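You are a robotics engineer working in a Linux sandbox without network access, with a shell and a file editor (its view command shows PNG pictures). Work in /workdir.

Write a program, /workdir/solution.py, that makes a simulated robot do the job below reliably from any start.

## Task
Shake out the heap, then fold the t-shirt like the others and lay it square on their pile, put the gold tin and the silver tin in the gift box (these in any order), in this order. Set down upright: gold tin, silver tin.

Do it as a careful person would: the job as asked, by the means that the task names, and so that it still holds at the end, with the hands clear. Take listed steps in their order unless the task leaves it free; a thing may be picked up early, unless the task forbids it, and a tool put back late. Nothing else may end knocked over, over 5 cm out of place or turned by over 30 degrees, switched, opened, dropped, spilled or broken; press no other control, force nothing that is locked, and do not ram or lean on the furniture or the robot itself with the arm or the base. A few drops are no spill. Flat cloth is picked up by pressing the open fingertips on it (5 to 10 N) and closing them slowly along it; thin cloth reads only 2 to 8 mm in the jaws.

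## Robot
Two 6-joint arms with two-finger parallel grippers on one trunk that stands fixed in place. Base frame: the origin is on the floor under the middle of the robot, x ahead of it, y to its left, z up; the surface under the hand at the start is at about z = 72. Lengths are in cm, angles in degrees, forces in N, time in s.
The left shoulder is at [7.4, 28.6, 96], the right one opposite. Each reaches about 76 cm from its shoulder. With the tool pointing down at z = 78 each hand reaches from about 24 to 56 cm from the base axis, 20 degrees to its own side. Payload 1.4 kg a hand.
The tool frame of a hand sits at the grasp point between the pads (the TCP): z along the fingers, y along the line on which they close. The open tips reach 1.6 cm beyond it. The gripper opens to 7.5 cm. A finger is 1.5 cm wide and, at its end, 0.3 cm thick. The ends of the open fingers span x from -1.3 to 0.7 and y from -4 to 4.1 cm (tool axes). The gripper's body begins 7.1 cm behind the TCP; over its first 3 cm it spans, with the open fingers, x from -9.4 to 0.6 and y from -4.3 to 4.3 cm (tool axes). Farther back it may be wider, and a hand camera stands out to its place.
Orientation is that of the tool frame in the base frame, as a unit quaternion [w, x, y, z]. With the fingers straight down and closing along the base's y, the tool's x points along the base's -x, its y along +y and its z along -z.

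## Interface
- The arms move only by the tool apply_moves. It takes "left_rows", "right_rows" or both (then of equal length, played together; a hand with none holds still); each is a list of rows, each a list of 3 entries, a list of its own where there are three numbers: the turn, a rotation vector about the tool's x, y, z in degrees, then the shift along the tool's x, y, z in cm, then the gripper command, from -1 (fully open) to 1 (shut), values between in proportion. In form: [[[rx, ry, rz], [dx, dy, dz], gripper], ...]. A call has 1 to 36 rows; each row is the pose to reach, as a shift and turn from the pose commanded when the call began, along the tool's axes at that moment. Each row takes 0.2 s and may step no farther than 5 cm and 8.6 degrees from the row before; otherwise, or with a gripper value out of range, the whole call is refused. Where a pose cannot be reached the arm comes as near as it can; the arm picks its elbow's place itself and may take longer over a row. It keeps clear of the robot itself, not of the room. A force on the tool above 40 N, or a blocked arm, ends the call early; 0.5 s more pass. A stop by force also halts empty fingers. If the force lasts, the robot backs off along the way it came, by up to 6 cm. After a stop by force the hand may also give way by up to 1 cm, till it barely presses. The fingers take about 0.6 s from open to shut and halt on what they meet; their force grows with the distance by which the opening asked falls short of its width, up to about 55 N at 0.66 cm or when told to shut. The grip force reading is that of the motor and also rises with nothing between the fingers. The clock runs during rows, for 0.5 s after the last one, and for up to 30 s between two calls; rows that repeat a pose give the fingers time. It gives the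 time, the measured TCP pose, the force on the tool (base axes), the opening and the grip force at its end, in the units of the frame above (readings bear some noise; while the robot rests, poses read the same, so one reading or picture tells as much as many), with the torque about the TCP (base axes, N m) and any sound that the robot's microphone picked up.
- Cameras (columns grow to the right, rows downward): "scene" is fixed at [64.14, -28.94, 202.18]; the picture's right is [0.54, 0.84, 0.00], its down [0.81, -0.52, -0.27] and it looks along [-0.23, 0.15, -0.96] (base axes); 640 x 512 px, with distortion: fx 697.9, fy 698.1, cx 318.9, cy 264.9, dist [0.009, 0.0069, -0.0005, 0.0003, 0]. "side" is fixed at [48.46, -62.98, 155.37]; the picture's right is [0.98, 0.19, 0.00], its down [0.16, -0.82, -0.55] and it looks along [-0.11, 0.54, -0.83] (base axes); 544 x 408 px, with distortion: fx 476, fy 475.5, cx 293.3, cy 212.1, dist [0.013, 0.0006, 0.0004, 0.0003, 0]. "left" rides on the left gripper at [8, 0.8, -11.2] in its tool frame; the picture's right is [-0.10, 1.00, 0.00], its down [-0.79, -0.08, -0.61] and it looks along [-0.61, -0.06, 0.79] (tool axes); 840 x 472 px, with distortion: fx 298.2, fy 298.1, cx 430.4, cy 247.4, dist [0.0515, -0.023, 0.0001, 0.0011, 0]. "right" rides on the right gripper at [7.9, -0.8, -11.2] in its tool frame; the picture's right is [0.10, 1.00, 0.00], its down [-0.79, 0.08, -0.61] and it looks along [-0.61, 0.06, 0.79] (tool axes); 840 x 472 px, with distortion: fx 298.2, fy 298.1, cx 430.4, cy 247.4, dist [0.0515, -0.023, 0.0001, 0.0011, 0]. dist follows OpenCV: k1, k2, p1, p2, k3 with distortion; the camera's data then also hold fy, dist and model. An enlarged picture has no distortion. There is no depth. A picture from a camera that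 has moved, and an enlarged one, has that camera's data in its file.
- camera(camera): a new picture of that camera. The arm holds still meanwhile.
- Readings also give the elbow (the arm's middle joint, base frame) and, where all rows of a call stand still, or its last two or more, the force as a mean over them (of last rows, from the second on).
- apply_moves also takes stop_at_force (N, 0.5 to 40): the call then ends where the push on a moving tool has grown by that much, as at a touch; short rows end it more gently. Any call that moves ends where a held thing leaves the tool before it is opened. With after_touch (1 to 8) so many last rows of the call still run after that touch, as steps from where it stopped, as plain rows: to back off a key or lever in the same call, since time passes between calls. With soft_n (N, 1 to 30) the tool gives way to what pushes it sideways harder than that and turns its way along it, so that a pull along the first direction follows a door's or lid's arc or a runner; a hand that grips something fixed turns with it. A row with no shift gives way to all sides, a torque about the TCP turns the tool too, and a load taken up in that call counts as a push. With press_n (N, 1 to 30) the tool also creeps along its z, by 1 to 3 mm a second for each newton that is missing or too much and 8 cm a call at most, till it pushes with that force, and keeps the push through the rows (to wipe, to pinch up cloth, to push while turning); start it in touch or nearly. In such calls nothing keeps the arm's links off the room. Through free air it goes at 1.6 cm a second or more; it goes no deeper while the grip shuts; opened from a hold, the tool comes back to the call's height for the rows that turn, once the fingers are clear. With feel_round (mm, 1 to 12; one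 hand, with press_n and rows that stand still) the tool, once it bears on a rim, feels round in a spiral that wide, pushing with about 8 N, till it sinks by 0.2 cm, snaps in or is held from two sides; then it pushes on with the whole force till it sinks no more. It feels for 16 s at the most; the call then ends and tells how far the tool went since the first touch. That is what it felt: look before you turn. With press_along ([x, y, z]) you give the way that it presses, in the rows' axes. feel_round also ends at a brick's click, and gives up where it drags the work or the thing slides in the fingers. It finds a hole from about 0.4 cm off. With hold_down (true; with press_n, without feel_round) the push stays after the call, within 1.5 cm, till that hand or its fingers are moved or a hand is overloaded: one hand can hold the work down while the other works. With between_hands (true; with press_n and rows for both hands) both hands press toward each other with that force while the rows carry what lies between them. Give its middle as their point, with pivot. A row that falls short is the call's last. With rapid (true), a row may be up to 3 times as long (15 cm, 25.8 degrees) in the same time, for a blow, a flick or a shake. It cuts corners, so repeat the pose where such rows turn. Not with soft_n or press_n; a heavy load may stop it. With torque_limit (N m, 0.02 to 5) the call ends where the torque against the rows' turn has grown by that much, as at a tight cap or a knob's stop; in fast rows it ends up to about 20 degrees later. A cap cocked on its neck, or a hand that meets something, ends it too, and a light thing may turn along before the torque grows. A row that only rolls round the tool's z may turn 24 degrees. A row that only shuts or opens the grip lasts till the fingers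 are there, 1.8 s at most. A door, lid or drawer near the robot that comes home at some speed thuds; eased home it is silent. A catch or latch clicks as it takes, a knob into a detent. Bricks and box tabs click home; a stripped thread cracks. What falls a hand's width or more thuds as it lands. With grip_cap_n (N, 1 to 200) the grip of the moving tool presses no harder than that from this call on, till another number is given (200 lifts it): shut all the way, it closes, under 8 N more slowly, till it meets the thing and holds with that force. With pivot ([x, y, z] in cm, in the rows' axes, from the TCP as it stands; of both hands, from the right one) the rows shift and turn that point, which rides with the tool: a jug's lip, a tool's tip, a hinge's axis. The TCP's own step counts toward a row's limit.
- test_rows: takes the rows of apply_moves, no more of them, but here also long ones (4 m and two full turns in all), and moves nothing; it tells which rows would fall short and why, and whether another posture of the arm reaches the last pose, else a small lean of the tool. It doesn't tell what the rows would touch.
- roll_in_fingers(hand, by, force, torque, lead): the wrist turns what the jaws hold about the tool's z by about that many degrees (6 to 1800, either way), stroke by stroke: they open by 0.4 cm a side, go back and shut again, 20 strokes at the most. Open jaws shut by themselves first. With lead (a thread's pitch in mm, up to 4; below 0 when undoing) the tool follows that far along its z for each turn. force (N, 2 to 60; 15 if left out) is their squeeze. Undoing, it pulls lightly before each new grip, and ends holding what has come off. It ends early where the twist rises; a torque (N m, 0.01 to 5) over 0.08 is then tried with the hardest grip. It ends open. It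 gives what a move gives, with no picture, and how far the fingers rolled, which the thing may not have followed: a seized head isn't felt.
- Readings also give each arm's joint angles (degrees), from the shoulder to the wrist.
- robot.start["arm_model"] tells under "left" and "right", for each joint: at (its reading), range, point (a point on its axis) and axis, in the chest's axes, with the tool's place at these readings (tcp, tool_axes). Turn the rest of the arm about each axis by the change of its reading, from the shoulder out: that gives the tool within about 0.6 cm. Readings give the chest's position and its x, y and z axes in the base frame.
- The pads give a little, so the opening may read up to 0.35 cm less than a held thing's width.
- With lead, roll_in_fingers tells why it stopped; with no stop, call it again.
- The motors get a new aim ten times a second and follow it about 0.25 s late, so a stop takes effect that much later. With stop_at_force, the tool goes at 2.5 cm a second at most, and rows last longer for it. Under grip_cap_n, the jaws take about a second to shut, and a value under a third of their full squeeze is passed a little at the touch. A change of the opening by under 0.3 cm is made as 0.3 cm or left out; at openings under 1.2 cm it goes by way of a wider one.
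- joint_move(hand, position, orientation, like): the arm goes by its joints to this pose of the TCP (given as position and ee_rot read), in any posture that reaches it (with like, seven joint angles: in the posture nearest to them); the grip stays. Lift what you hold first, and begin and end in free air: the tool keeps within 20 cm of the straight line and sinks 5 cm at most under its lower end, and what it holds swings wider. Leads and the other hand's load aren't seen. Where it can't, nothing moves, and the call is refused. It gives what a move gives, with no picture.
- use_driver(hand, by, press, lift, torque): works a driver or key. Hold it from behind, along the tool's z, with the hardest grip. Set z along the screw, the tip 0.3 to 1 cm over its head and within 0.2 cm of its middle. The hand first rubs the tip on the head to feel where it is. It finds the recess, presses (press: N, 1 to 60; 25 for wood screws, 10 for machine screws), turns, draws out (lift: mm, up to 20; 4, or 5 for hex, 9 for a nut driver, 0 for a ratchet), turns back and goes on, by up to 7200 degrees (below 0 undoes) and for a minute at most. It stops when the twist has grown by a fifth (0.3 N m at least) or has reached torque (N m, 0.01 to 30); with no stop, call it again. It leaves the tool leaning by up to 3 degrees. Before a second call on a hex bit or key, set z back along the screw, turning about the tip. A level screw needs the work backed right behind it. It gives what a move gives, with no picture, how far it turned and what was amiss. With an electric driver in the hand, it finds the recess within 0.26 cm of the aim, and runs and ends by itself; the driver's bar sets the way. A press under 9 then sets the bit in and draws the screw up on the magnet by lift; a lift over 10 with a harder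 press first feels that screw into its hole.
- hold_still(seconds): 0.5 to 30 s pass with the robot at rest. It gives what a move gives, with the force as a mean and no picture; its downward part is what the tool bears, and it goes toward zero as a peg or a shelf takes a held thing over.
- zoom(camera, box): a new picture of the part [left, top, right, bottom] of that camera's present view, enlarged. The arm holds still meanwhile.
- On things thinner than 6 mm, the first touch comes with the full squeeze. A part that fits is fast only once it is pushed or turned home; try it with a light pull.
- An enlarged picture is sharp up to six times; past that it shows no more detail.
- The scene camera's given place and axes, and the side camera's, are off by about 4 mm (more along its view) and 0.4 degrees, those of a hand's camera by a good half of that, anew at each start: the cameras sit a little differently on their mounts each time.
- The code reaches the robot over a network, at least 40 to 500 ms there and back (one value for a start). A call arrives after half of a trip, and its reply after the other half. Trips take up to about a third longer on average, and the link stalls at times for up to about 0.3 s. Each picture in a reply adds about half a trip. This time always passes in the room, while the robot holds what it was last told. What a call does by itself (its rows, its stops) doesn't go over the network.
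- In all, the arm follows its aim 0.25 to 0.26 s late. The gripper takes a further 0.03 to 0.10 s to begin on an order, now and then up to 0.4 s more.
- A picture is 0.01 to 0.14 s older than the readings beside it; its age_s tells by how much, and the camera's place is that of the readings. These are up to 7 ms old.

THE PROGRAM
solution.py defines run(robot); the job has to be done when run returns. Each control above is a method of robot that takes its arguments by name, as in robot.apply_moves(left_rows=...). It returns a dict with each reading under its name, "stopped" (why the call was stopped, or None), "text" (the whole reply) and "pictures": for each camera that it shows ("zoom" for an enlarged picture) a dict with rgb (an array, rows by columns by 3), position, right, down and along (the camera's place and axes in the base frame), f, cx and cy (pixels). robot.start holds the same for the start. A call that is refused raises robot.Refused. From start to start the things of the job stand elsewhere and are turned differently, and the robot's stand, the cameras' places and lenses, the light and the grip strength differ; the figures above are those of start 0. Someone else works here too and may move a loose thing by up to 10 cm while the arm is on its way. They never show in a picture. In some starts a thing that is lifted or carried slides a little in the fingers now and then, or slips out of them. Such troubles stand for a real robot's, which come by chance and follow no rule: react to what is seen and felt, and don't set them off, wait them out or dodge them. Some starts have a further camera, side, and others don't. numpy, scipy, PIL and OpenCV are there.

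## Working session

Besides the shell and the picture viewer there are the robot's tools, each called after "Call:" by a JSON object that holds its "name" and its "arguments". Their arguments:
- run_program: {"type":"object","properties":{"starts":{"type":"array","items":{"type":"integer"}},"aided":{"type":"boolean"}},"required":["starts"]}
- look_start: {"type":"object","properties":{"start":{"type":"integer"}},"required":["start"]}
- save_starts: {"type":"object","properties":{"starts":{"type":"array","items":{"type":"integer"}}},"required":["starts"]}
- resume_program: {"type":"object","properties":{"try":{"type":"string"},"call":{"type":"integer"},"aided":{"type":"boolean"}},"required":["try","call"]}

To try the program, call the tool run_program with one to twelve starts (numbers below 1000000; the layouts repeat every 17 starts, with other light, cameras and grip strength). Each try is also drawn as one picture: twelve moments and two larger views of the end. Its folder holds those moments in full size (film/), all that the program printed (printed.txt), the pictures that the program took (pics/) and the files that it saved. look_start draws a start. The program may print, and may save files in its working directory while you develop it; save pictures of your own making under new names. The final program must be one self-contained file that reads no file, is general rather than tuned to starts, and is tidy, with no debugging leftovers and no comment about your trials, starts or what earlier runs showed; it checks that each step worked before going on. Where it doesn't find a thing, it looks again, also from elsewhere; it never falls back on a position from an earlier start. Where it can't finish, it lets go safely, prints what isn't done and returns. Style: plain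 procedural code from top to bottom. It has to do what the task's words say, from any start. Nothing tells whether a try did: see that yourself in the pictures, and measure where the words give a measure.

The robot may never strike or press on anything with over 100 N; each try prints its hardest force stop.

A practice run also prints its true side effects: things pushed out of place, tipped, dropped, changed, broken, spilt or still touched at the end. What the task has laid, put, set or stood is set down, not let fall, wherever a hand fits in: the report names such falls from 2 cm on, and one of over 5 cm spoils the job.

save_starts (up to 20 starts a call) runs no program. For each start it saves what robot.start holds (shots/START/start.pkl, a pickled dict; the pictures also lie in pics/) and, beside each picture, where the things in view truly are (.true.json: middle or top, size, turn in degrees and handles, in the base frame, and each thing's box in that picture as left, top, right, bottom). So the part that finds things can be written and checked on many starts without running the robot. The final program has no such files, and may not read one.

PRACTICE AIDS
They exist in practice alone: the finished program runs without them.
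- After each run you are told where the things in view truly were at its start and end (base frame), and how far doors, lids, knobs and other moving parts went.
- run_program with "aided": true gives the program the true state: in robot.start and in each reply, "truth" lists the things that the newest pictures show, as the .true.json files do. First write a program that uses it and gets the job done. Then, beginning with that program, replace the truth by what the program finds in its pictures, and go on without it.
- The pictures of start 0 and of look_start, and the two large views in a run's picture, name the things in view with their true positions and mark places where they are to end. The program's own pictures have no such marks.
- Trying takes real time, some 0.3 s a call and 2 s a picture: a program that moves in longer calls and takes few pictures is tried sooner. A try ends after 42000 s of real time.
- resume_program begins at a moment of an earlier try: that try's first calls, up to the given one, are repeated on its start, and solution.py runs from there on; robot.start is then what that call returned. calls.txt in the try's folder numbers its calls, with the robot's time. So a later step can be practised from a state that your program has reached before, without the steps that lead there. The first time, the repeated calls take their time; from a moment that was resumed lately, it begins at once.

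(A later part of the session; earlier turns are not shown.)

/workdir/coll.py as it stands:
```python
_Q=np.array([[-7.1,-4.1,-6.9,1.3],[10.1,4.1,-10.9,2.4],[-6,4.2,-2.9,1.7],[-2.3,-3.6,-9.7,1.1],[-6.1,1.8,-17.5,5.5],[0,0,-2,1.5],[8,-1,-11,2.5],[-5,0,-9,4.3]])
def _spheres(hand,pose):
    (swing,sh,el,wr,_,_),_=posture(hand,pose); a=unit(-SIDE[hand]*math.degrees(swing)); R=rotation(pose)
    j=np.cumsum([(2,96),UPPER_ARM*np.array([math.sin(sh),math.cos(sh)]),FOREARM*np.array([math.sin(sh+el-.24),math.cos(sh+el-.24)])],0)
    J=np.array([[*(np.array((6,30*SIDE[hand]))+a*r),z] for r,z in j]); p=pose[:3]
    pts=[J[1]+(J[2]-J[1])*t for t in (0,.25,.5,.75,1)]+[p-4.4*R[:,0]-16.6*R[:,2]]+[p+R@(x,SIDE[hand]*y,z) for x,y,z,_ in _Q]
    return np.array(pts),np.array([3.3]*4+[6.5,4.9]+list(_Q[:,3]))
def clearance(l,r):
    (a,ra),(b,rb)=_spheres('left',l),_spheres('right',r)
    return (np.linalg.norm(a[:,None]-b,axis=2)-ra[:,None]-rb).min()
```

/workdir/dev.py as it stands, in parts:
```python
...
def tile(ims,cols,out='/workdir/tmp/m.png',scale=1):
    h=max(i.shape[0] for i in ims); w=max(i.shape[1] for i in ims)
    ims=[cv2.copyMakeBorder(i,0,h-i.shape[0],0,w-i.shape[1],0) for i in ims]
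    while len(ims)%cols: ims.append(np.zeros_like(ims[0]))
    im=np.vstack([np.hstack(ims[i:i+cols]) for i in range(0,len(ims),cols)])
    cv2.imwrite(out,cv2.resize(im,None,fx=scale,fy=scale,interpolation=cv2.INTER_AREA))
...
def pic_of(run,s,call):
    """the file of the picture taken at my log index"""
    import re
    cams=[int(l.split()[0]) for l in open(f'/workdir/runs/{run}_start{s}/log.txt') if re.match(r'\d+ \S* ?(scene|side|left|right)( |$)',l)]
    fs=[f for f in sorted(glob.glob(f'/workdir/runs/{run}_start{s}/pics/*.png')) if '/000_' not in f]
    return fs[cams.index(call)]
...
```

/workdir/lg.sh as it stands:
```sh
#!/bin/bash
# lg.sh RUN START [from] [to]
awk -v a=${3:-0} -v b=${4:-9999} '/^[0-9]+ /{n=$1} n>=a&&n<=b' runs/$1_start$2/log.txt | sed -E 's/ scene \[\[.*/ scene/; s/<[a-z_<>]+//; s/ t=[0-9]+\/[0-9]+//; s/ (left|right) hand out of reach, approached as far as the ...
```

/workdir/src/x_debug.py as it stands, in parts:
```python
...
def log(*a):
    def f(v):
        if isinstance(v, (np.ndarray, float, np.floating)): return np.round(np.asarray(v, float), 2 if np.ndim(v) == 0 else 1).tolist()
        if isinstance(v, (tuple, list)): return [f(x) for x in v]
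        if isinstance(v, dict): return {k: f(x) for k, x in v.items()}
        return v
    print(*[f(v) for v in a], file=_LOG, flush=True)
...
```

Call:
{"name": "run_program", "arguments": {"starts": [5,11,4,10], "aided": true}}

```text
start 5: the program ran to its end; ended at 302 s after 213 calls; force stops 0; side effects: none; picture: runs/049_start5/film.png
truly, at the start (base frame, cm): teal promo t-shirt middle [50.2, -28.9, 75.5], its own corners (two of the hem, then the upper outer ends) [[44.1, -31.4, 72.1], [49.2, -26.6, 72.1], [61.0, -29.9, 72.1], [52.5, -32.8, 72.1]], the middle of its top edge [51.7, -31.1, 79.6], 17% lying open; gold tin middle [39.6, 11.5, 75.3], turned -79.0 degrees; gift box top [53.5, 10.4, 72.8], turned -79.0 degrees; silver tin middle [41.0, 4.3, 75.3], turned -79.0 degrees; barcode reader clear key middle [36.6, 38.8, 76.3], slid to -0.0 (shut 0.0, open 0.2); barcode reader power key middle [38.0, 41.2, 76.3], slid to -0.0 (shut 0.0, open 0.2); barcode reader middle [39.0, 39.0, 74.2], turned -30.0 degrees; gift tray middle [47.6, 9.3, 72.5], turned -79.0 degrees; strawberry wafer pack middle [57.0, 53.5, 73.1], turned -86.0 degrees; gift box middle [53.5, 10.4, 74.9], turned -79.0 degrees
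truly, at the end (base frame, cm): teal promo t-shirt middle [45.8, -1.7, 75.0], its own corners (two of the hem, then the upper outer ends) [[43.1, 3.1, 72.2], [46.5, 0.4, 72.8], [50.8, 8.1, 72.2], [53.1, -5.8, 72.1]], the middle of its top edge [51.1, -1.9, 77.0], 17% lying open; gold tin middle [64.7, 37.3, 75.3], turned -88.0 degrees; gift box top [78.4, 34.1, 72.8], turned -88.0 degrees; silver tin middle [65.0, 29.9, 75.3], turned -88.0 degrees; barcode reader clear key middle [36.6, 38.8, 76.3], slid to -0.0 (shut 0.0, open 0.2); barcode reader power key middle [38.0, 41.2, 76.3], slid to -0.0 (shut 0.0, open 0.2); barcode reader middle [39.0, 39.0, 74.2], turned -30.0 degrees; folded teal t-shirt middle [53.6, -63.1, 77.8], turned -77.0 degrees; folded teal t-shirt middle [54.1, -61.9, 75.7], turned -76.0 degrees; folded teal t-shirt middle [53.8, -62.6, 73.6], turned -78.0 degrees; t-shirt board middle [52.8, -64.5, 72.3], turned -74.0 degrees; strawberry wafer pack middle [57.0, 53.5, 73.1], turned -86.0 degrees
truly, parts that move: barcode reader clear key slides from 0 (shut) to 2 (open) mm: -0 at the start, -0 to -0 on the way, -0 at the end; barcode reader power key slides from 0 (shut) to 2 (open) mm: -0 at the start, -0 to -0 on the way, -0 at the end; left full carton flap turns from 0 (shut) to 190 (open) degrees: 243 at the start, 243 to 243 on the way, 243 at the end

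start 11: the program ran to its end; ended at 222 s after 139 calls; force stops 0; side effects: none; picture: runs/049_start11/film.png
truly, at the start (base frame, cm): teal promo t-shirt middle [56.3, -47.1, 75.6], its own corners (two of the hem, then the upper outer ends) [[55.9, -54.5, 72.3], [54.2, -45.9, 74.0], [66.4, -45.6, 72.1], [48.6, -52.5, 72.1]], the middle of its top edge [61.1, -37.8, 72.3], 17% lying open; gold tin middle [42.8, -5.8, 75.3], turned -90.0 degrees; gift box top [56.3, -9.4, 72.8], turned -90.0 degrees; silver tin middle [42.8, -13.2, 75.3], turned -90.0 degrees; barcode reader clear key middle [41.6, 18.8, 76.3], slid to -0.0 (shut 0.0, open 0.2); barcode reader power key middle [43.0, 21.2, 76.3], slid to -0.0 (shut 0.0, open 0.2); barcode reader middle [44.0, 19.0, 74.2], turned -30.0 degrees; gift tray middle [50.3, -9.5, 72.5], turned -90.0 degrees; gift box middle [56.3, -9.4, 74.9], turned -90.0 degrees
truly, at the end (base frame, cm): teal promo t-shirt middle [46.5, -8.5, 75.1], its own corners (two of the hem, then the upper outer ends) [[52.2, -5.2, 72.1], [47.9, -10.9, 75.1], [36.3, -1.7, 72.1], [53.6, -9.5, 72.1]], the middle of its top edge [38.1, -9.2, 72.1], 17% lying open; gold tin middle [61.7, 16.0, 75.3], turned -92.0 degrees; gift box top [75.0, 11.8, 72.8], turned -92.0 degrees; silver tin middle [61.4, 8.6, 75.3], turned -92.0 degrees; barcode reader power key middle [43.0, 21.2, 76.3], slid to -0.0 (shut 0.0, open 0.2); barcode reader clear key middle [41.6, 18.8, 76.3], slid to -0.0 (shut 0.0, open 0.2); barcode reader middle [44.0, 19.0, 74.2], turned -30.0 degrees
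truly, parts that move: barcode reader clear key slides from 0 (shut) to 2 (open) mm: -0 at the start, -0 to -0 on the way, -0 at the end; barcode reader power key slides from 0 (shut) to 2 (open) mm: -0 at the start, -0 to -0 on the way, -0 at the end

start 4: the program ran to its end; ended at 443 s after 270 calls; force stops 5, the hardest at 45 N; side effects: none; picture: runs/049_start4/film.png
truly, at the start (base frame, cm): teal promo t-shirt middle [48.8, -46.1, 75.5], its own corners (two of the hem, then the upper outer ends) [[54.9, -43.7, 72.1], [49.8, -48.4, 72.1], [38.0, -45.1, 72.1], [46.4, -42.2, 72.1]], the middle of its top edge [47.3, -44.0, 79.7], 17% lying open; gold tin middle [34.5, -4.6, 75.3], turned -98.0 degrees; gift box top [47.4, -10.1, 72.8], turned -98.0 degrees; silver tin middle [33.5, -11.9, 75.3], turned -98.0 degrees; barcode reader clear key middle [31.6, 18.8, 76.3], slid to -0.0 (shut 0.0, open 0.2); barcode reader power key middle [33.0, 21.2, 76.3], slid to -0.0 (shut 0.0, open 0.2); barcode reader middle [34.0, 19.0, 74.2], turned -30.0 degrees; gift tray middle [41.4, -9.3, 72.5], turned -98.0 degrees; gift box middle [47.4, -10.1, 74.9], turned -98.0 degrees
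truly, at the end (base frame, cm): teal promo t-shirt middle [48.0, -5.6, 75.2], its own corners (two of the hem, then the upper outer ends) [[52.3, 8.1, 72.2], [48.3, -1.5, 72.2], [42.7, -9.4, 76.0], [46.0, -12.0, 72.1]], the middle of its top edge [40.5, -1.2, 72.7], 16% lying open; gold tin middle [61.9, 17.2, 75.3], turned -91.0 degrees; gift box top [75.4, 13.4, 72.8], turned -91.0 degrees; silver tin middle [61.8, 9.8, 75.3], turned -91.0 degrees; barcode reader power key middle [33.0, 21.2, 76.3], slid to -0.0 (shut 0.0, open 0.2); barcode reader clear key middle [31.6, 18.8, 76.3], slid to -0.0 (shut 0.0, open 0.2); barcode reader middle [34.0, 19.0, 74.2], turned -30.0 degrees; strawberry wafer pack middle [52.0, 33.5, 73.1], turned -86.0 degrees; folded teal t-shirt middle [47.8, -81.1, 77.8], turned -81.0 degrees; folded teal t-shirt middle [48.5, -79.9, 75.7], turned -80.0 degrees
truly, parts that move: barcode reader clear key slides from 0 (shut) to 2 (open) mm: -0 at the start, -0 to -0 on the way, -0 at the end; barcode reader power key slides from 0 (shut) to 2 (open) mm: -0 at the start, -0 to -0 on the way, -0 at the end
Not done: fetch; the board with the pile did not get to its place.

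start 10: the program ran to its end; ended at 391 s after 219 calls; force stops 0; side effects: none; picture: runs/049_start10/film.png
truly, at the start (base frame, cm): teal promo t-shirt middle [52.7, -37.9, 75.6], its own corners (two of the hem, then the upper outer ends) [[53.1, -30.6, 72.3], [54.8, -39.1, 74.0], [42.6, -39.5, 72.1], [60.4, -32.5, 72.1]], the middle of its top edge [47.9, -47.2, 72.3], 16% lying open; gold tin middle [37.2, 4.4, 75.3], turned -83.0 degrees; gift box top [51.1, 2.5, 72.8], turned -83.0 degrees; silver tin middle [38.1, -2.9, 75.3], turned -83.0 degrees; gift tray middle [45.1, 1.7, 72.5], turned -83.0 degrees; barcode reader clear key middle [36.6, 28.8, 76.3], slid to -0.0 (shut 0.0, open 0.2); gift box middle [51.1, 2.5, 74.9], turned -83.0 degrees; barcode reader power key middle [38.0, 31.2, 76.3], slid to -0.0 (shut 0.0, open 0.2); barcode reader middle [39.0, 29.0, 74.2], turned -30.0 degrees
truly, at the end (base frame, cm): teal promo t-shirt middle [45.4, -4.4, 75.0], its own corners (two of the hem, then the upper outer ends) [[36.1, -7.0, 72.2], [44.5, -3.8, 73.0], [47.0, -11.5, 72.1], [42.9, -1.0, 72.1]], the middle of its top edge [52.9, -6.2, 72.5], 16% lying open; gold tin middle [65.4, 25.6, 75.3], turned -91.0 degrees; gift box top [78.9, 21.7, 72.8], turned -91.0 degrees; silver tin middle [65.3, 18.2, 75.3], turned -91.0 degrees; barcode reader power key middle [38.0, 31.2, 76.3], slid to -0.0 (shut 0.0, open 0.2); barcode reader clear key middle [36.6, 28.8, 76.3], slid to -0.0 (shut 0.0, open 0.2); barcode reader middle [39.0, 29.0, 74.2], turned -30.0 degrees; folded teal t-shirt middle [50.4, -68.2, 77.8], turned -75.0 degrees; folded teal t-shirt middle [50.9, -67.1, 75.7], turned -74.0 degrees; folded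 teal t-shirt middle [50.5, -67.8, 73.6], turned -76.0 degrees; strawberry wafer pack middle [57.0, 43.5, 73.1], turned -86.0 degrees; t-shirt board middle [50.4, -68.4, 72.3], turned -74.0 degrees
truly, parts that move: barcode reader clear key slides from 0 (shut) to 2 (open) mm: -0 at the start, -0 to -0 on the way, -0 at the end; barcode reader power key slides from 0 (shut) to 2 (open) mm: -0 at the start, -0 to -0 on the way, -0 at the end
```

```bash
cd /workdir; cat > bd.sh <<'E'
#!/bin/bash
# bd.sh RUN starts : board poses and strokes
r=$1; shift
for s in "$@"; do echo -n "== $s: "; grep -E '^(board|stroke|TROUBLE.*board)|passed its limit|robot.s body' runs/${r}_start$s/log.txt | sed -E 's/^board \[\[[^]]*\], [^]]*\] //; s/^stroke (\S+) (\[[^]]*\]).*\], ([^]]*)\]/<\1 \2 \3>/; s/.*passed its limit.*/STOP/; s/.*robot.s body.*/BODY/; s/[][,]//g; s/\.[0-9]+//g' | paste -sd'|' | sed 's/|</</g; s/>|/>/g'; done
E
chmod +x bd.sh; ./bd.sh 049 5 11 4 10; grep -h TRUE runs/049_start*/log.txt; n=$(grep -B1 -m1 'passed its' runs/049_start4/log.txt | head -1 | cut -d' ' -f1); W=150 ./lg.sh 049 4 $((n-8)) $((n+12)) | grep -v 'right$'
```

```text
== 5: 52 -66 25 8<1 -5 10 9>47 -60 6 7<-2 -2 11 -9>47 -51 -10 6<-7 -0 10 -26>48 -42 -25 6<-7 -1 10 -40>46 -36 -38 7<-6 -0 10 -53>44 -29 -51 9<-2 -2 0 -49>BODY|BODY|43 -28 -48 9<7 13 -1 -68>51 -30 -65 8<3 -1 -9 -60>51 -38 -62 8<-7 -7 10 -67>BODY|BODY|43 -29 -60 6|43 -29 -60 8<-6 0 -13 -43>47 -38 -47 8<-7 -2 -12 -27>48 -49 -36 9<-7 -2 -12 -17>47 -56 -25 5<-7 -0 -13 -5>47 -63 -13 6<-7 -1 -8 -1>47 -68 -5 7<-7 -1 -7 3>47 -71 4 7<-7 6 3 4>52 -68 6 7<7 -6 -5 16>46 -70 13 8<-5 10 7 13>56 -63 16 8<5 -3 -5 24>53 -66 21 8
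== 11: 56 -72 17 8<2 -2 10 2>54 -67 2 7<-6 -4 11 -15>51 -60 -11 7<-6 -0 11 -29>52 -53 -27 6<-7 -1 12 -46>51 -45 -42 6<-6 -1 12 -59>49 -38 -58 9<-5 -1 1 -58>48 -36 -58 9|48 -36 -59 9<-6 0 -12 -43>50 -45 -43 8<-5 -0 -11 -26>51 -53 -28 6<-6 0 -12 -10>52 -60 -16 5<-7 3 -10 0>56 -67 -3 7<7 -2 -9 11>58 -72 10 7
== 4: 47 -79 12 8<1 -3 12 -4>44 -70 -8 8<-1 -1 12 -24>41 -63 -27 7<-1 0 13 -43>40 -56 -41 6<-2 2 12 -57>40 -56 -39 5|40 -56 -42 5<-2 2 12 -57>40 -56 -41 5|40 -56 -42 5<-2 2 12 -58>40 -56 -41 5|40 -56 -41 5<-2 2 12 -57>40 -56 -41 5|40 -56 -42 5<-2 2 12 -57>40 -56 -41 5|40 -56 -42 5<-2 2 12 -57>40 -56 -40 5|40 -56 -42 5<-2 2 12 -58>40 -56 -40 5|40 -56 -41 5<-2 2 12 -57>40 -56 -41 5|40 -56 -42 5<-2 2 12 -57>40 -56 -40 5|40 -56 -42 5<-2 2 12 -57>TROUBLE fetch the board with the pile did not get to its place|40 -56 -38 6|40 -56 -42 4<-6 0 -13 -23>STOP|42 -56 -41 8|41 -56 -41 6<-7 -0 -13 -21>STOP|42 -56 -40 8|41 -56 -40 5<-7 -0 -13 -21>STOP|42 -56 -40 8|41 -56 -41 5<-7 -0 -13 -21>STOP|42 -56 -40 8|41 -56 -41 6<-7 -0 -13 -21>STOP|43 -56 -40 7|42 -57 -40 5<-7 -1 -12 -20>45 -61 -32 5<-7 -2 -11 -15>46 -66 -23 6<-7 2 -12 -5>49 -74 -6 7<7 -4 -8 7>48 -79 7 7
== 10: 51 -71 15 8<-1 -4 11 -1>48 -63 -0 7<-6 -2 11 -18>48 -54 -15 7<-7 -1 10 -31>48 -46 -30 6<-7 -1 7 -41>45 -40 -41 7<-5 0 10 -55>43 -33 -51 9<7 9 -8 -64>49 -41 -66 9<-7 -6 8 -69>48 -40 -66 8<-7 -5 6 -68>47 -39 -67 9<-7 -4 5 -69>43 -33 -68 6|42 -33 -67 8<-6 -0 -13 -51>46 -44 -53 8<-7 -1 -12 -34>47 -54 -39 9<-7 -0 -13 -20>48 -63 -28 4<-7 -1 -12 -9>48 -71 -17 6<4 -3 -2 -12>47 -72 -15 6<-7 -0 -5 -7>47 -75 -10 7<-7 10 7 -16>58 -70 -15 6<7 -12 5 -9>47 -63 -11 6<-4 5 -11 6>54 -71 2 7<7 -8 0 6>46 -69 7 6<-2 5 -3 14>50 -71 14 8
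TRUE [[[42.1, -34.5], -157.0], [[42.7, -34.8], -156.0], [[42.0, -34.6], -158.0], [[42.0, -34.5], -157.0]]
TRUE [[[47.1, -37.0], -152.0], [[47.7, -37.1], -151.0], [[46.9, -37.0], -154.0], [[47.0, -36.9], -153.0]]
TRUE [[[41.3, -57.4], -129.0], [[41.9, -57.0], -128.0], [[41.1, -57.2], -131.0], [[41.3, -57.4], -130.0]]
TRUE [[[41.6, -31.1], -155.0], [[42.2, -31.3], -154.0], [[41.4, -31.1], -156.0], [[41.6, -31.1], -155.0]]
board [[40.3, -49.2], -54.27] [[40.0, -56.2], -38.77] 6.37
177 slide_board r 26.1,-45.2,88.0,-37,0,0 e-0.2,0.3,-0.3 1° F-1,1,-1 w7.51
board [[40.0, -56.2], -38.77] [[40.5, -56.5], -42.27] 4.97
179 drag_board r 24.3,-50.3,84.6,-48,23,-84 e0.4,-0.3,-0.2 1° F-0,-1,0 w0.00
180 drag_board r 25.1,-51.0,76.4,-48,23,-84 e0.0,-0.2,0.3 1° F0,-0,1 w0.00
182 drag_board r 26.0,-51.5,73.8,-47,20,-85 e-0.2,0.2,-0.1 1° F-1,1,1 w0.00
stroke -6.39 [0.2, -13.0] [[41.4, -64.5], -23.19]
184 drag_board r 26.8,-65.2,74.6,-59,28,-54 e-1.8,15.5,-0.8 31° F-1,2,3 w0.00
    TEXT stopped in row 6 (right hand): the force on the tool passed its limit at 42 N (the readings are from after the stopped in row 6 (right hand):
185 drag_board r 25.1,-49.7,86.8,25,16,-142 e-0.2,-0.5,-0.8 5° F-0,0,-0 w0.00
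186 slide_board r 26.5,-53.1,88.0,-48,0,0 e0.4,-0.1,0.3 1° F-1,1,-0 w7.51
board [[41.4, -62.6], -28.07] [[42.0, -56.2], -41.07] 8.35
188 slide_board r 28.3,-45.0,88.0,-34,0,0 e0.5,-0.2,-0.2 0° F1,-0,-0 w7.51
board [[42.0, -56.2], -41.07] [[41.0, -56.8], -41.57] 6.24
190 drag_board r 24.4,-51.2,84.6,-49,23,-82 e-0.5,0.0,0.1 1° F1,-1,0 w0.00
191 drag_board r 25.1,-51.9,76.4,-49,23,-83 e0.3,-0.4,0.4 1° F0,-0,1 w0.00
193 drag_board r 25.9,-52.2,73.8,-48,20,-83 e-0.2,0.1,0.1 1° F0,-1,0 w0.00
stroke -7.0 [-0.0, -13.0] [[41.4, -64.5], -21.92]
195 drag_board r 26.5,-65.9,74.8,-60,28,-52 e-1.4,15.0,-0.9 33° F0,0,1 w0.00
    TEXT stopped in row 7 (right hand): the force on the tool passed its limit at 40 N (the readings are from after the stopped in row 7 (right hand):
196 drag_board r 25.1,-50.9,86.9,28,17,-141 e0.1,-0.5,-1.1 5° F-0,0,-1 w0.00
```

```bash
cd /workdir; W=150 ./lg.sh 049 4 68 82; python3 - <<'E'
from dev import *
import re
L=open('runs/049_start4/log.txt').read().split('\n')
cs=[int(l.split()[0]) for l in L if re.match(r'\d+ drag_board\S* right',l)]
ims=[cv2.imread(pic_of('049',4,c))[150:400,250:620] for c in cs[4:8]+[181,183]]
tile(ims,3)
E
```

```text
68 drag_board r 27.7,-48.3,76.4,-40,18,88 e0.3,-0.2,0.2 0° F0,1,0 w0.00
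69 drag_board right
70 drag_board r 28.2,-48.9,73.9,-40,16,88 e-0.2,0.1,-0.1 1° F-0,-0,-0 w0.00
stroke -2.41 [2.4, 12.8] [[40.4, -46.7], -57.9]
71 drag_board right
72 drag_board r 31.4,-36.7,74.8,-37,19,69 e-0.5,0.2,-0.4 1° F0,1,-0 w0.00
73 drag_board r 30.9,-36.5,87.4,-37,19,69 e0.0,0.2,-0.3 1° F-0,0,-1 w0.00
74 slide_board r 28.6,-36.9,88.0,-17,-5,0 e0.0,-0.1,0.5 1° F-2,0,-0 w7.45
75 slide_board right
board [[40.5, -49.3], -54.15] [[40.0, -56.2], -39.65] 5.71
76 slide_board r 26.2,-45.1,88.0,-37,0,0 e-0.1,0.2,0.1 1° F1,0,-0 w7.45
77 slide_board right
board [[40.0, -56.2], -39.65] [[40.5, -56.5], -42.15] 5.31
78 drag_board r 27.0,-47.6,84.6,-40,18,88 e0.2,-0.3,-0.2 1° F0,-1,-0 w0.00
79 drag_board r 27.8,-48.2,76.4,-40,18,88 e0.2,-0.0,0.3 1° F1,-0,1 w0.00
80 drag_board right
81 drag_board r 28.2,-48.9,73.9,-40,16,88 e-0.1,0.1,0.0 0° F-1,1,1 w0.00
stroke -2.4 [2.2, 12.8] [[40.3, -46.6], -57.94]
82 drag_board right
```

View /workdir/tmp/m.png

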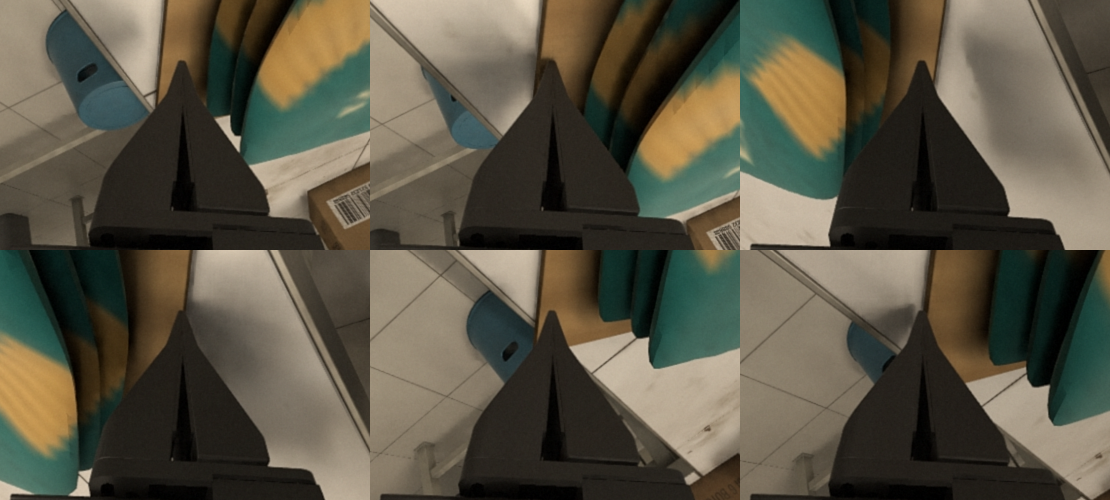

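```bash
cd /workdir && wc -l src/*.py && cat src/e_pile.py
```

```text
  273 src/a_motion.py
  267 src/b_vision.py
  203 src/c_things.py
  489 src/d_cloth.py
  223 src/e_pile.py
   55 src/f_main.py
   10 src/t1.py
   34 src/t2.py
   19 src/t3.py
   96 src/x_debug.py
 1669 total


# ---------------------------------------------------------------------- pile
# Only one hand reaches the pile. A fingertip pressed on the near margin of its
# board draws it between the arms like a trailer, and pushes it back afterwards.

HITCH, AXLE = 13.8, 42.0
STROKE = 13.0


def hitch_of(board, aside=0):
    return board[0] + turned((-HITCH, aside), board[1])


def trailed(board, aside, way):
    """The board's places while a point of its near margin goes straight along the way."""
    boards = [board]
    for _ in range(4):
        arm = hitch_of(boards[-1], aside) - boards[-1][0]
        angle = boards[-1][1] + math.degrees(turned(arm, 90) @ way / 4 / (HITCH * AXLE))
        boards.append((boards[-1][0] + arm + way / 4 - turned((-HITCH, aside), angle), angle))
    return boards


def board_miss(board, goal, leeway):
    return np.array([*(board[0] - goal[0]), board[1] - goal[1]]) / leeway


def board_stroke(board, goal, leeway):
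    """The place along the margin and the way of the first of the fewest strokes that bring the board to the goal."""
    def faults(strokes):
        now, found = board, []
        for number, (aside, *way) in enumerate(strokes.reshape(-1, 3)):
            boards = trailed(now, aside, np.array(way))
            now = boards[-1]
            excess = [math.hypot(*way) - STROKE, place['edge'] + 10 - now[0][0], now[0][1] - place['middle'] + 19]
            for hitch in (hitch_of(boards[0], aside), hitch_of(now, aside)):
                excess += [max(place['edge'] + 2, 26) - hitch[0], abs(distance(hitch, (6, -30)) - 41) - 16, abs(aside) - 7]
            found += [*np.maximum(excess, 0), 0.02 * aside, *np.multiply(way, 0.005 + 0.005 * number)]
        return np.array([*board_miss(now, goal, leeway), *found])

    fewest = 1 + int(distance(hitch_of(board), hitch_of(goal)) / (STROKE + 2))
    plans = [least_squares(faults, np.tile([0, *(hitch_of(goal) - hitch_of(board)) / count], count), max_nfev=25)
             for count in (fewest, fewest + 1)]
    best = min(plans, key=lambda found: found.cost + 0.04 * len(found.x)).x
    return np.clip(best[0], -7, 7), best[1:3]


def find_board(picture, board, least=0.012):
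    view = top_view(picture, BOARD_TOP)
    shown = known(view) & ~morph(teal(view) | badge(view), cv2.MORPH_DILATE, 0.5)
    shown &= depth_in(MAP, *board, BOARD_SIZE) > -9
    score = shown * (2.0 * ochre(view) - 1) * np.exp(-distance(MAP, picture['position']) / 25)
    expected = 0.0002 * np.clip(depth_in(MAP, *board, BOARD_SIZE), -9, 9)
    fit = fit_rectangle(score + expected, BOARD_SIZE, board[0], 7, board[1] + np.arange(-25, 26, 5), None)
    log('board', board[:2], fit[:2], 100 * fit[2])
    dump('board', view, lines=[turned(np.array([(1, 1), (1, -1), (-1, -1), (-1, 1)]) * BOARD_SIZE / 2, fit[1]) + fit[0]], box=(board[0][0] - 25, board[0][0] + 25, board[0][1] - 25, board[0][1] + 25))
    return fit[:2] if fit[2] > least else None


def hitch_depth(picture, hitch, angle):
    """How much farther along the board the hitch lies than thought, from a close look at the edge."""
    view, steps = top_view(picture, BOARD_TOP), np.arange(-4, 3, 0.125)
    rays = hitch + turned(np.dstack(np.meshgrid(steps + HITCH - BOARD_SIZE[0] / 2, np.arange(-5, 5.1, 0.5))), angle)
    first = sample(ochre(view), rays).argmax(1)
    bare = sample(pale(view, 0.2), rays[np.arange(len(rays)), np.maximum(first - 6, 0)]) & (first > 0)
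    return np.clip(np.median(steps[first[bare]]), -2, 2) if bare.sum() > 2 else 0


def finger_at(hitch, angle, side, lean, z):
    """The shut fingertip at the hitch, flat side to the pile and leaning away from it, with the wrist clear of the trunk."""
    aslant = np.clip(outward('right', hitch) - angle, -50, np.interp(distance(hitch, (6, -30)), (24, 34), (10, 50)))
    return tips_on(at('right', (*hitch, z + 1.7), angle + aslant, lean / unit(aslant)[0], side - aslant, 0), z)


def drag_board(robot, board, aside, way):
    """One brisk stroke, since the fingertip creeps on the board while it is under load."""
    boards = trailed(board, aside, way)
    stroke = [(hitch_of(moved, aside), moved[1]) for moved in boards]
    hitch, inward, along = stroke[0][0], unit(board[1]), unit(heading(way))
    side = min((-90, 90), key=lambda side: max(abs(a + side - outward('right', spot)) for spot, a in stroke))
    pushing = along @ inward
    lean = 20 + 3.5 * pushing

    def finger(depth, z):
        return finger_at(hitch + depth * inward, board[1], side, lean, z)

    move(robot, {'right': finger(-1.7, PILE_TOP + 4), 'rows': 3})
    move(robot, {'right': finger(-0.7, BOARD_TOP + 2)}, step=2)
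    depth = hitch_depth(snap(robot, 'right'), hitch, board[1]) + 0.3 - 0.2 * pushing
    start = finger(depth, BOARD_TOP)
    move(robot, {'right': start}, {'right': pressing('right', start, 3)}, step=1)
    level = BOARD_TOP + position('right')[2] - start[Z]
    log('stroke', aside, way, boards[-1])
    if level < BOARD_TOP + 2 and depth - hitch_depth(snap(robot, 'right'), hitch, board[1]) > -0.9:
        stroke.append((stroke[-1][0] + (2.8 - pushing) * along, stroke[-1][1]))
        poses = [finger_at(spot + depth * inward, angle, side, lean, level) for spot, angle in stroke]
        force = 8 - 2.5 * along @ unit(start[BEARING])
        play(robot, plan([{'right': pressing('right', pose, force)} for pose in poses]
                         + [{'rows': 1}, {'right': shifted(poses[-2], (0, 0, 1)), 'rows': 2}], 3.4, 7))
        place['pile'] = boards[-2]
    move(robot, {'right': here('right', (*-unit(place['pile'][1]), 4))}, lifted(13, 'right'), step=3)


def slide_board(robot, goal, leeway):
    for looks in range(22):
        hitch = hitch_of(place['pile'])
        spot = hitch - max(4, distance(hitch, (6, -30)) - 47) * unit(outward('right', hitch))
        move(robot, lifted(max(0, 88 - position('right')[2]), 'right'), {'right': at('right', (*spot, 88), opening=7.5)})
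        seen = find_board(snap(robot, 'right'), place['pile'])
        place['pile'] = seen or locate_pile(robot)
        if seen and distance(hitch_of(seen), hitch) < 6:
            place.setdefault('pile home', seen)
            if np.linalg.norm(board_miss(seen, goal, leeway)) < np.clip(looks / 9, 1, 1.5):
                park(robot, 'right')
                return
            drag_board(robot, seen, *board_stroke(seen, goal, leeway))
    raise Failed('the board with the pile did not get to its place')


def fetch_board(robot):
    """Brings the pile where both hands reach it, beside the folded shirt and clear of the table's edge."""
    slide_board(robot, (np.array([max(place['edge'] + 12, 42), place['middle'] - 20]), -75), (5.5, 2.5, 22))


def put_board_back(robot):
    if 'pile home' in place:
        slide_board(robot, place['pile home'], (2.4, 2.4, 14))


def take_packet(robot, view, shirt, chest, angle):
    """Lifts the folded shirt by its near edge; gives how far its foot lies from the word on its chest."""
    foot = np.mean([(end_of(shirt, chest - aside * unit(angle + 90), angle + 180) - chest) @ unit(angle) for aside in (4, 7)])
    for hand, yaw in (('right', angle + 168), ('left', angle)):
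        edge = end_of(shirt, chest + (foot + GRIP[hand]) * unit(angle), angle - 90)
        inward = unit(angle + 90 + wrap(yaw - angle, 180))
        if not any(pinch(robot, view, {hand: on_table(hand, edge + depth * inward, yaw, 19)}, 6.5, 7, inward, TABLE + 1.5)
                   for depth in (0.8, 2.5)):
            raise Failed('the fingers did not catch the folded shirt')
    lift_packet(robot, (chest + (foot + PILE_SIZE[0] / 2) * unit(angle), angle, TABLE))
    return foot


def lift_packet(robot, target):
    carry(robot, *(side_line(target, *where) for where in ((-4, 10), (2, 24), (-1, 36))), step=3.5)


def see_pile(robot, centre, z):
    view = overview(robot, z, (distance(MAP, centre + (6, 0)) < 5))
    found = patches(morph(cloth_colour(view) | badge(view), cv2.MORPH_CLOSE, 0.5) & (distance(MAP, centre) < 24), 60)
    if not found:
        raise Failed('the pile is out of sight')
    dump('laid', view, found[:1])
    return view, min(found, key=lambda patch: distance(MAP[patch], centre).min())


def top_edges(view, centre, direction, side):
    """How far the top shirt's side lies beyond the pile's, at the foot and at the collar; 0 where an arm hides it.

    The shirt ends at another colour or in the shade of its fold.
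    """
    steps = np.arange(7.25, 20, 0.25)
    beyond = []
    for start in centre + np.outer((-8, 5), unit(direction)):
        rays = sample(view, start + turned(np.dstack(np.meshgrid(steps, np.arange(-1.5, 1.6, 0.5))), direction + side))
        light = np.median(np.append(view[teal(view) & (distance(MAP, start) < 9), 1], 0))
        end = np.argmax((teal(rays).mean(0) < 0.5) | (rays[..., 1].mean(0) < 0.87 * light) | (steps == steps[-1]))
        hidden = known(rays[:, end]).mean() < 0.5
        beyond.append(max(steps[end] - PILE_SIZE[1] / 2, 0 if hidden else -9))
    return np.array(beyond)


def fold_onto_pile(robot, centre, direction, wanted, foot, skew):
    """Folds the hanging shirt on the pile, looks before letting go, and lifts and lays it again till it fits."""
    shift, turn, touch, swing = np.zeros(2), 0, 3.2, 11.5
    for tries_left in (3, 2, 1, 0):
        target = (wanted + shift + (foot + PILE_SIZE[0] / 2) * unit(direction), direction + turn, PILE_TOP)
        fold_sides(robot, target, touch, swing)
        view, shirt = see_pile(robot, centre, PILE_TOP + 1.5)
        zoom(robot, 'held', centre, PILE_TOP, ('scene',))
        chest, upward, length = lettering(view, shirt, direction)
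        off = (chest + (length - WORD) / 2 * unit(upward + 90) - wanted) * (length > 7)
        askew = (upward - skew - direction) * (length > 7)
        wide = top_edges(view, centre, direction, 90)
        log('HELD', turned(off, -direction), askew, wide, 'by', shift, turn, touch, swing)
        if not tries_left or (abs(turned(off, -direction)).max() < 1.2 and abs(askew) < 6.5 and abs(wide - 0.6).max() < 1.5):
            return target
        lift_packet(robot, target)
        wide = np.clip(wide - 0.6 - off @ unit(direction + 90), -2, 2)
        shift, turn = shift - 0.8 * np.clip(off, -3, 3), turn - 0.5 * np.clip(askew, -12, 12)
        touch, swing = np.clip(touch - 1.2 * wide[1], 0, 7), np.clip(swing - wide[0], 9, 14.5)


def lay_on_pile(robot):
    view, top = see_pile(robot, place['pile'][0], PILE_TOP)
    chest, direction = chest_of(view, top & (depth_in(MAP, *place['pile'], PILE_SIZE) > -1), place['pile'][1])
    centre = chest + turned((3.5, -0.4), direction)
    log('pile', centre, direction, place['pile'])
    view, shirt, chest, angle, middle, upward = see_packet(robot)
    skew, wanted = upward - angle, centre - middle * unit(direction)
    foot = take_packet(robot, view, shirt, chest, angle)
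    place['on the pile'] = True
    leave_folded(robot, fold_onto_pile(robot, centre, direction, wanted, foot, skew))
    view, shirt = see_pile(robot, centre, PILE_TOP + 1.5)
    zoom(robot, 'laid', centre, PILE_TOP)
    log('TRUE', shirt_truth(), [(t['centre'][:2], t['yaw']) for k, t in TRUTH.items() if 'folded' in k])
    chest, upward = chest_of(view, shirt, direction)
    sides = np.array([top_edges(view, centre, direction, side) for side in (-90, 90)])
    out = -depth_in(MAP[shirt & teal(view)], centre, direction, PILE_SIZE).min()
    log('ONPILE', turned(chest - wanted, -direction), upward - skew - direction, 'out', out, sides.ravel(), 'crease', creases(view, chest, upward))
    if (out > 1.6 or sides.min() < -2.6 or sides.sum(0).max() < -2.4 or distance(chest, wanted) > 2.2
            or abs(upward - skew - direction) > 9 or creases(view, chest, upward) > 4):
        raise Failed('the shirt does not lie neat on the pile')


def take_off_pile(robot):
    """Lifts a shirt that came out badly off the pile and lays it on the table."""
    spot = place['pile'][0]
    view, _ = see_pile(robot, spot, PILE_TOP + 1.5)
    if not any(pinch(robot, view, {'right': shifted(on_table('right', spot), (0, 0, PILE_TOP - TABLE + up))}, 4, 5,
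                     level=PILE_TOP + 1.5) for up in (1.2, 0.3)):
        raise Failed('the shirt does not lie neat on the pile')
    set_down(robot)
```

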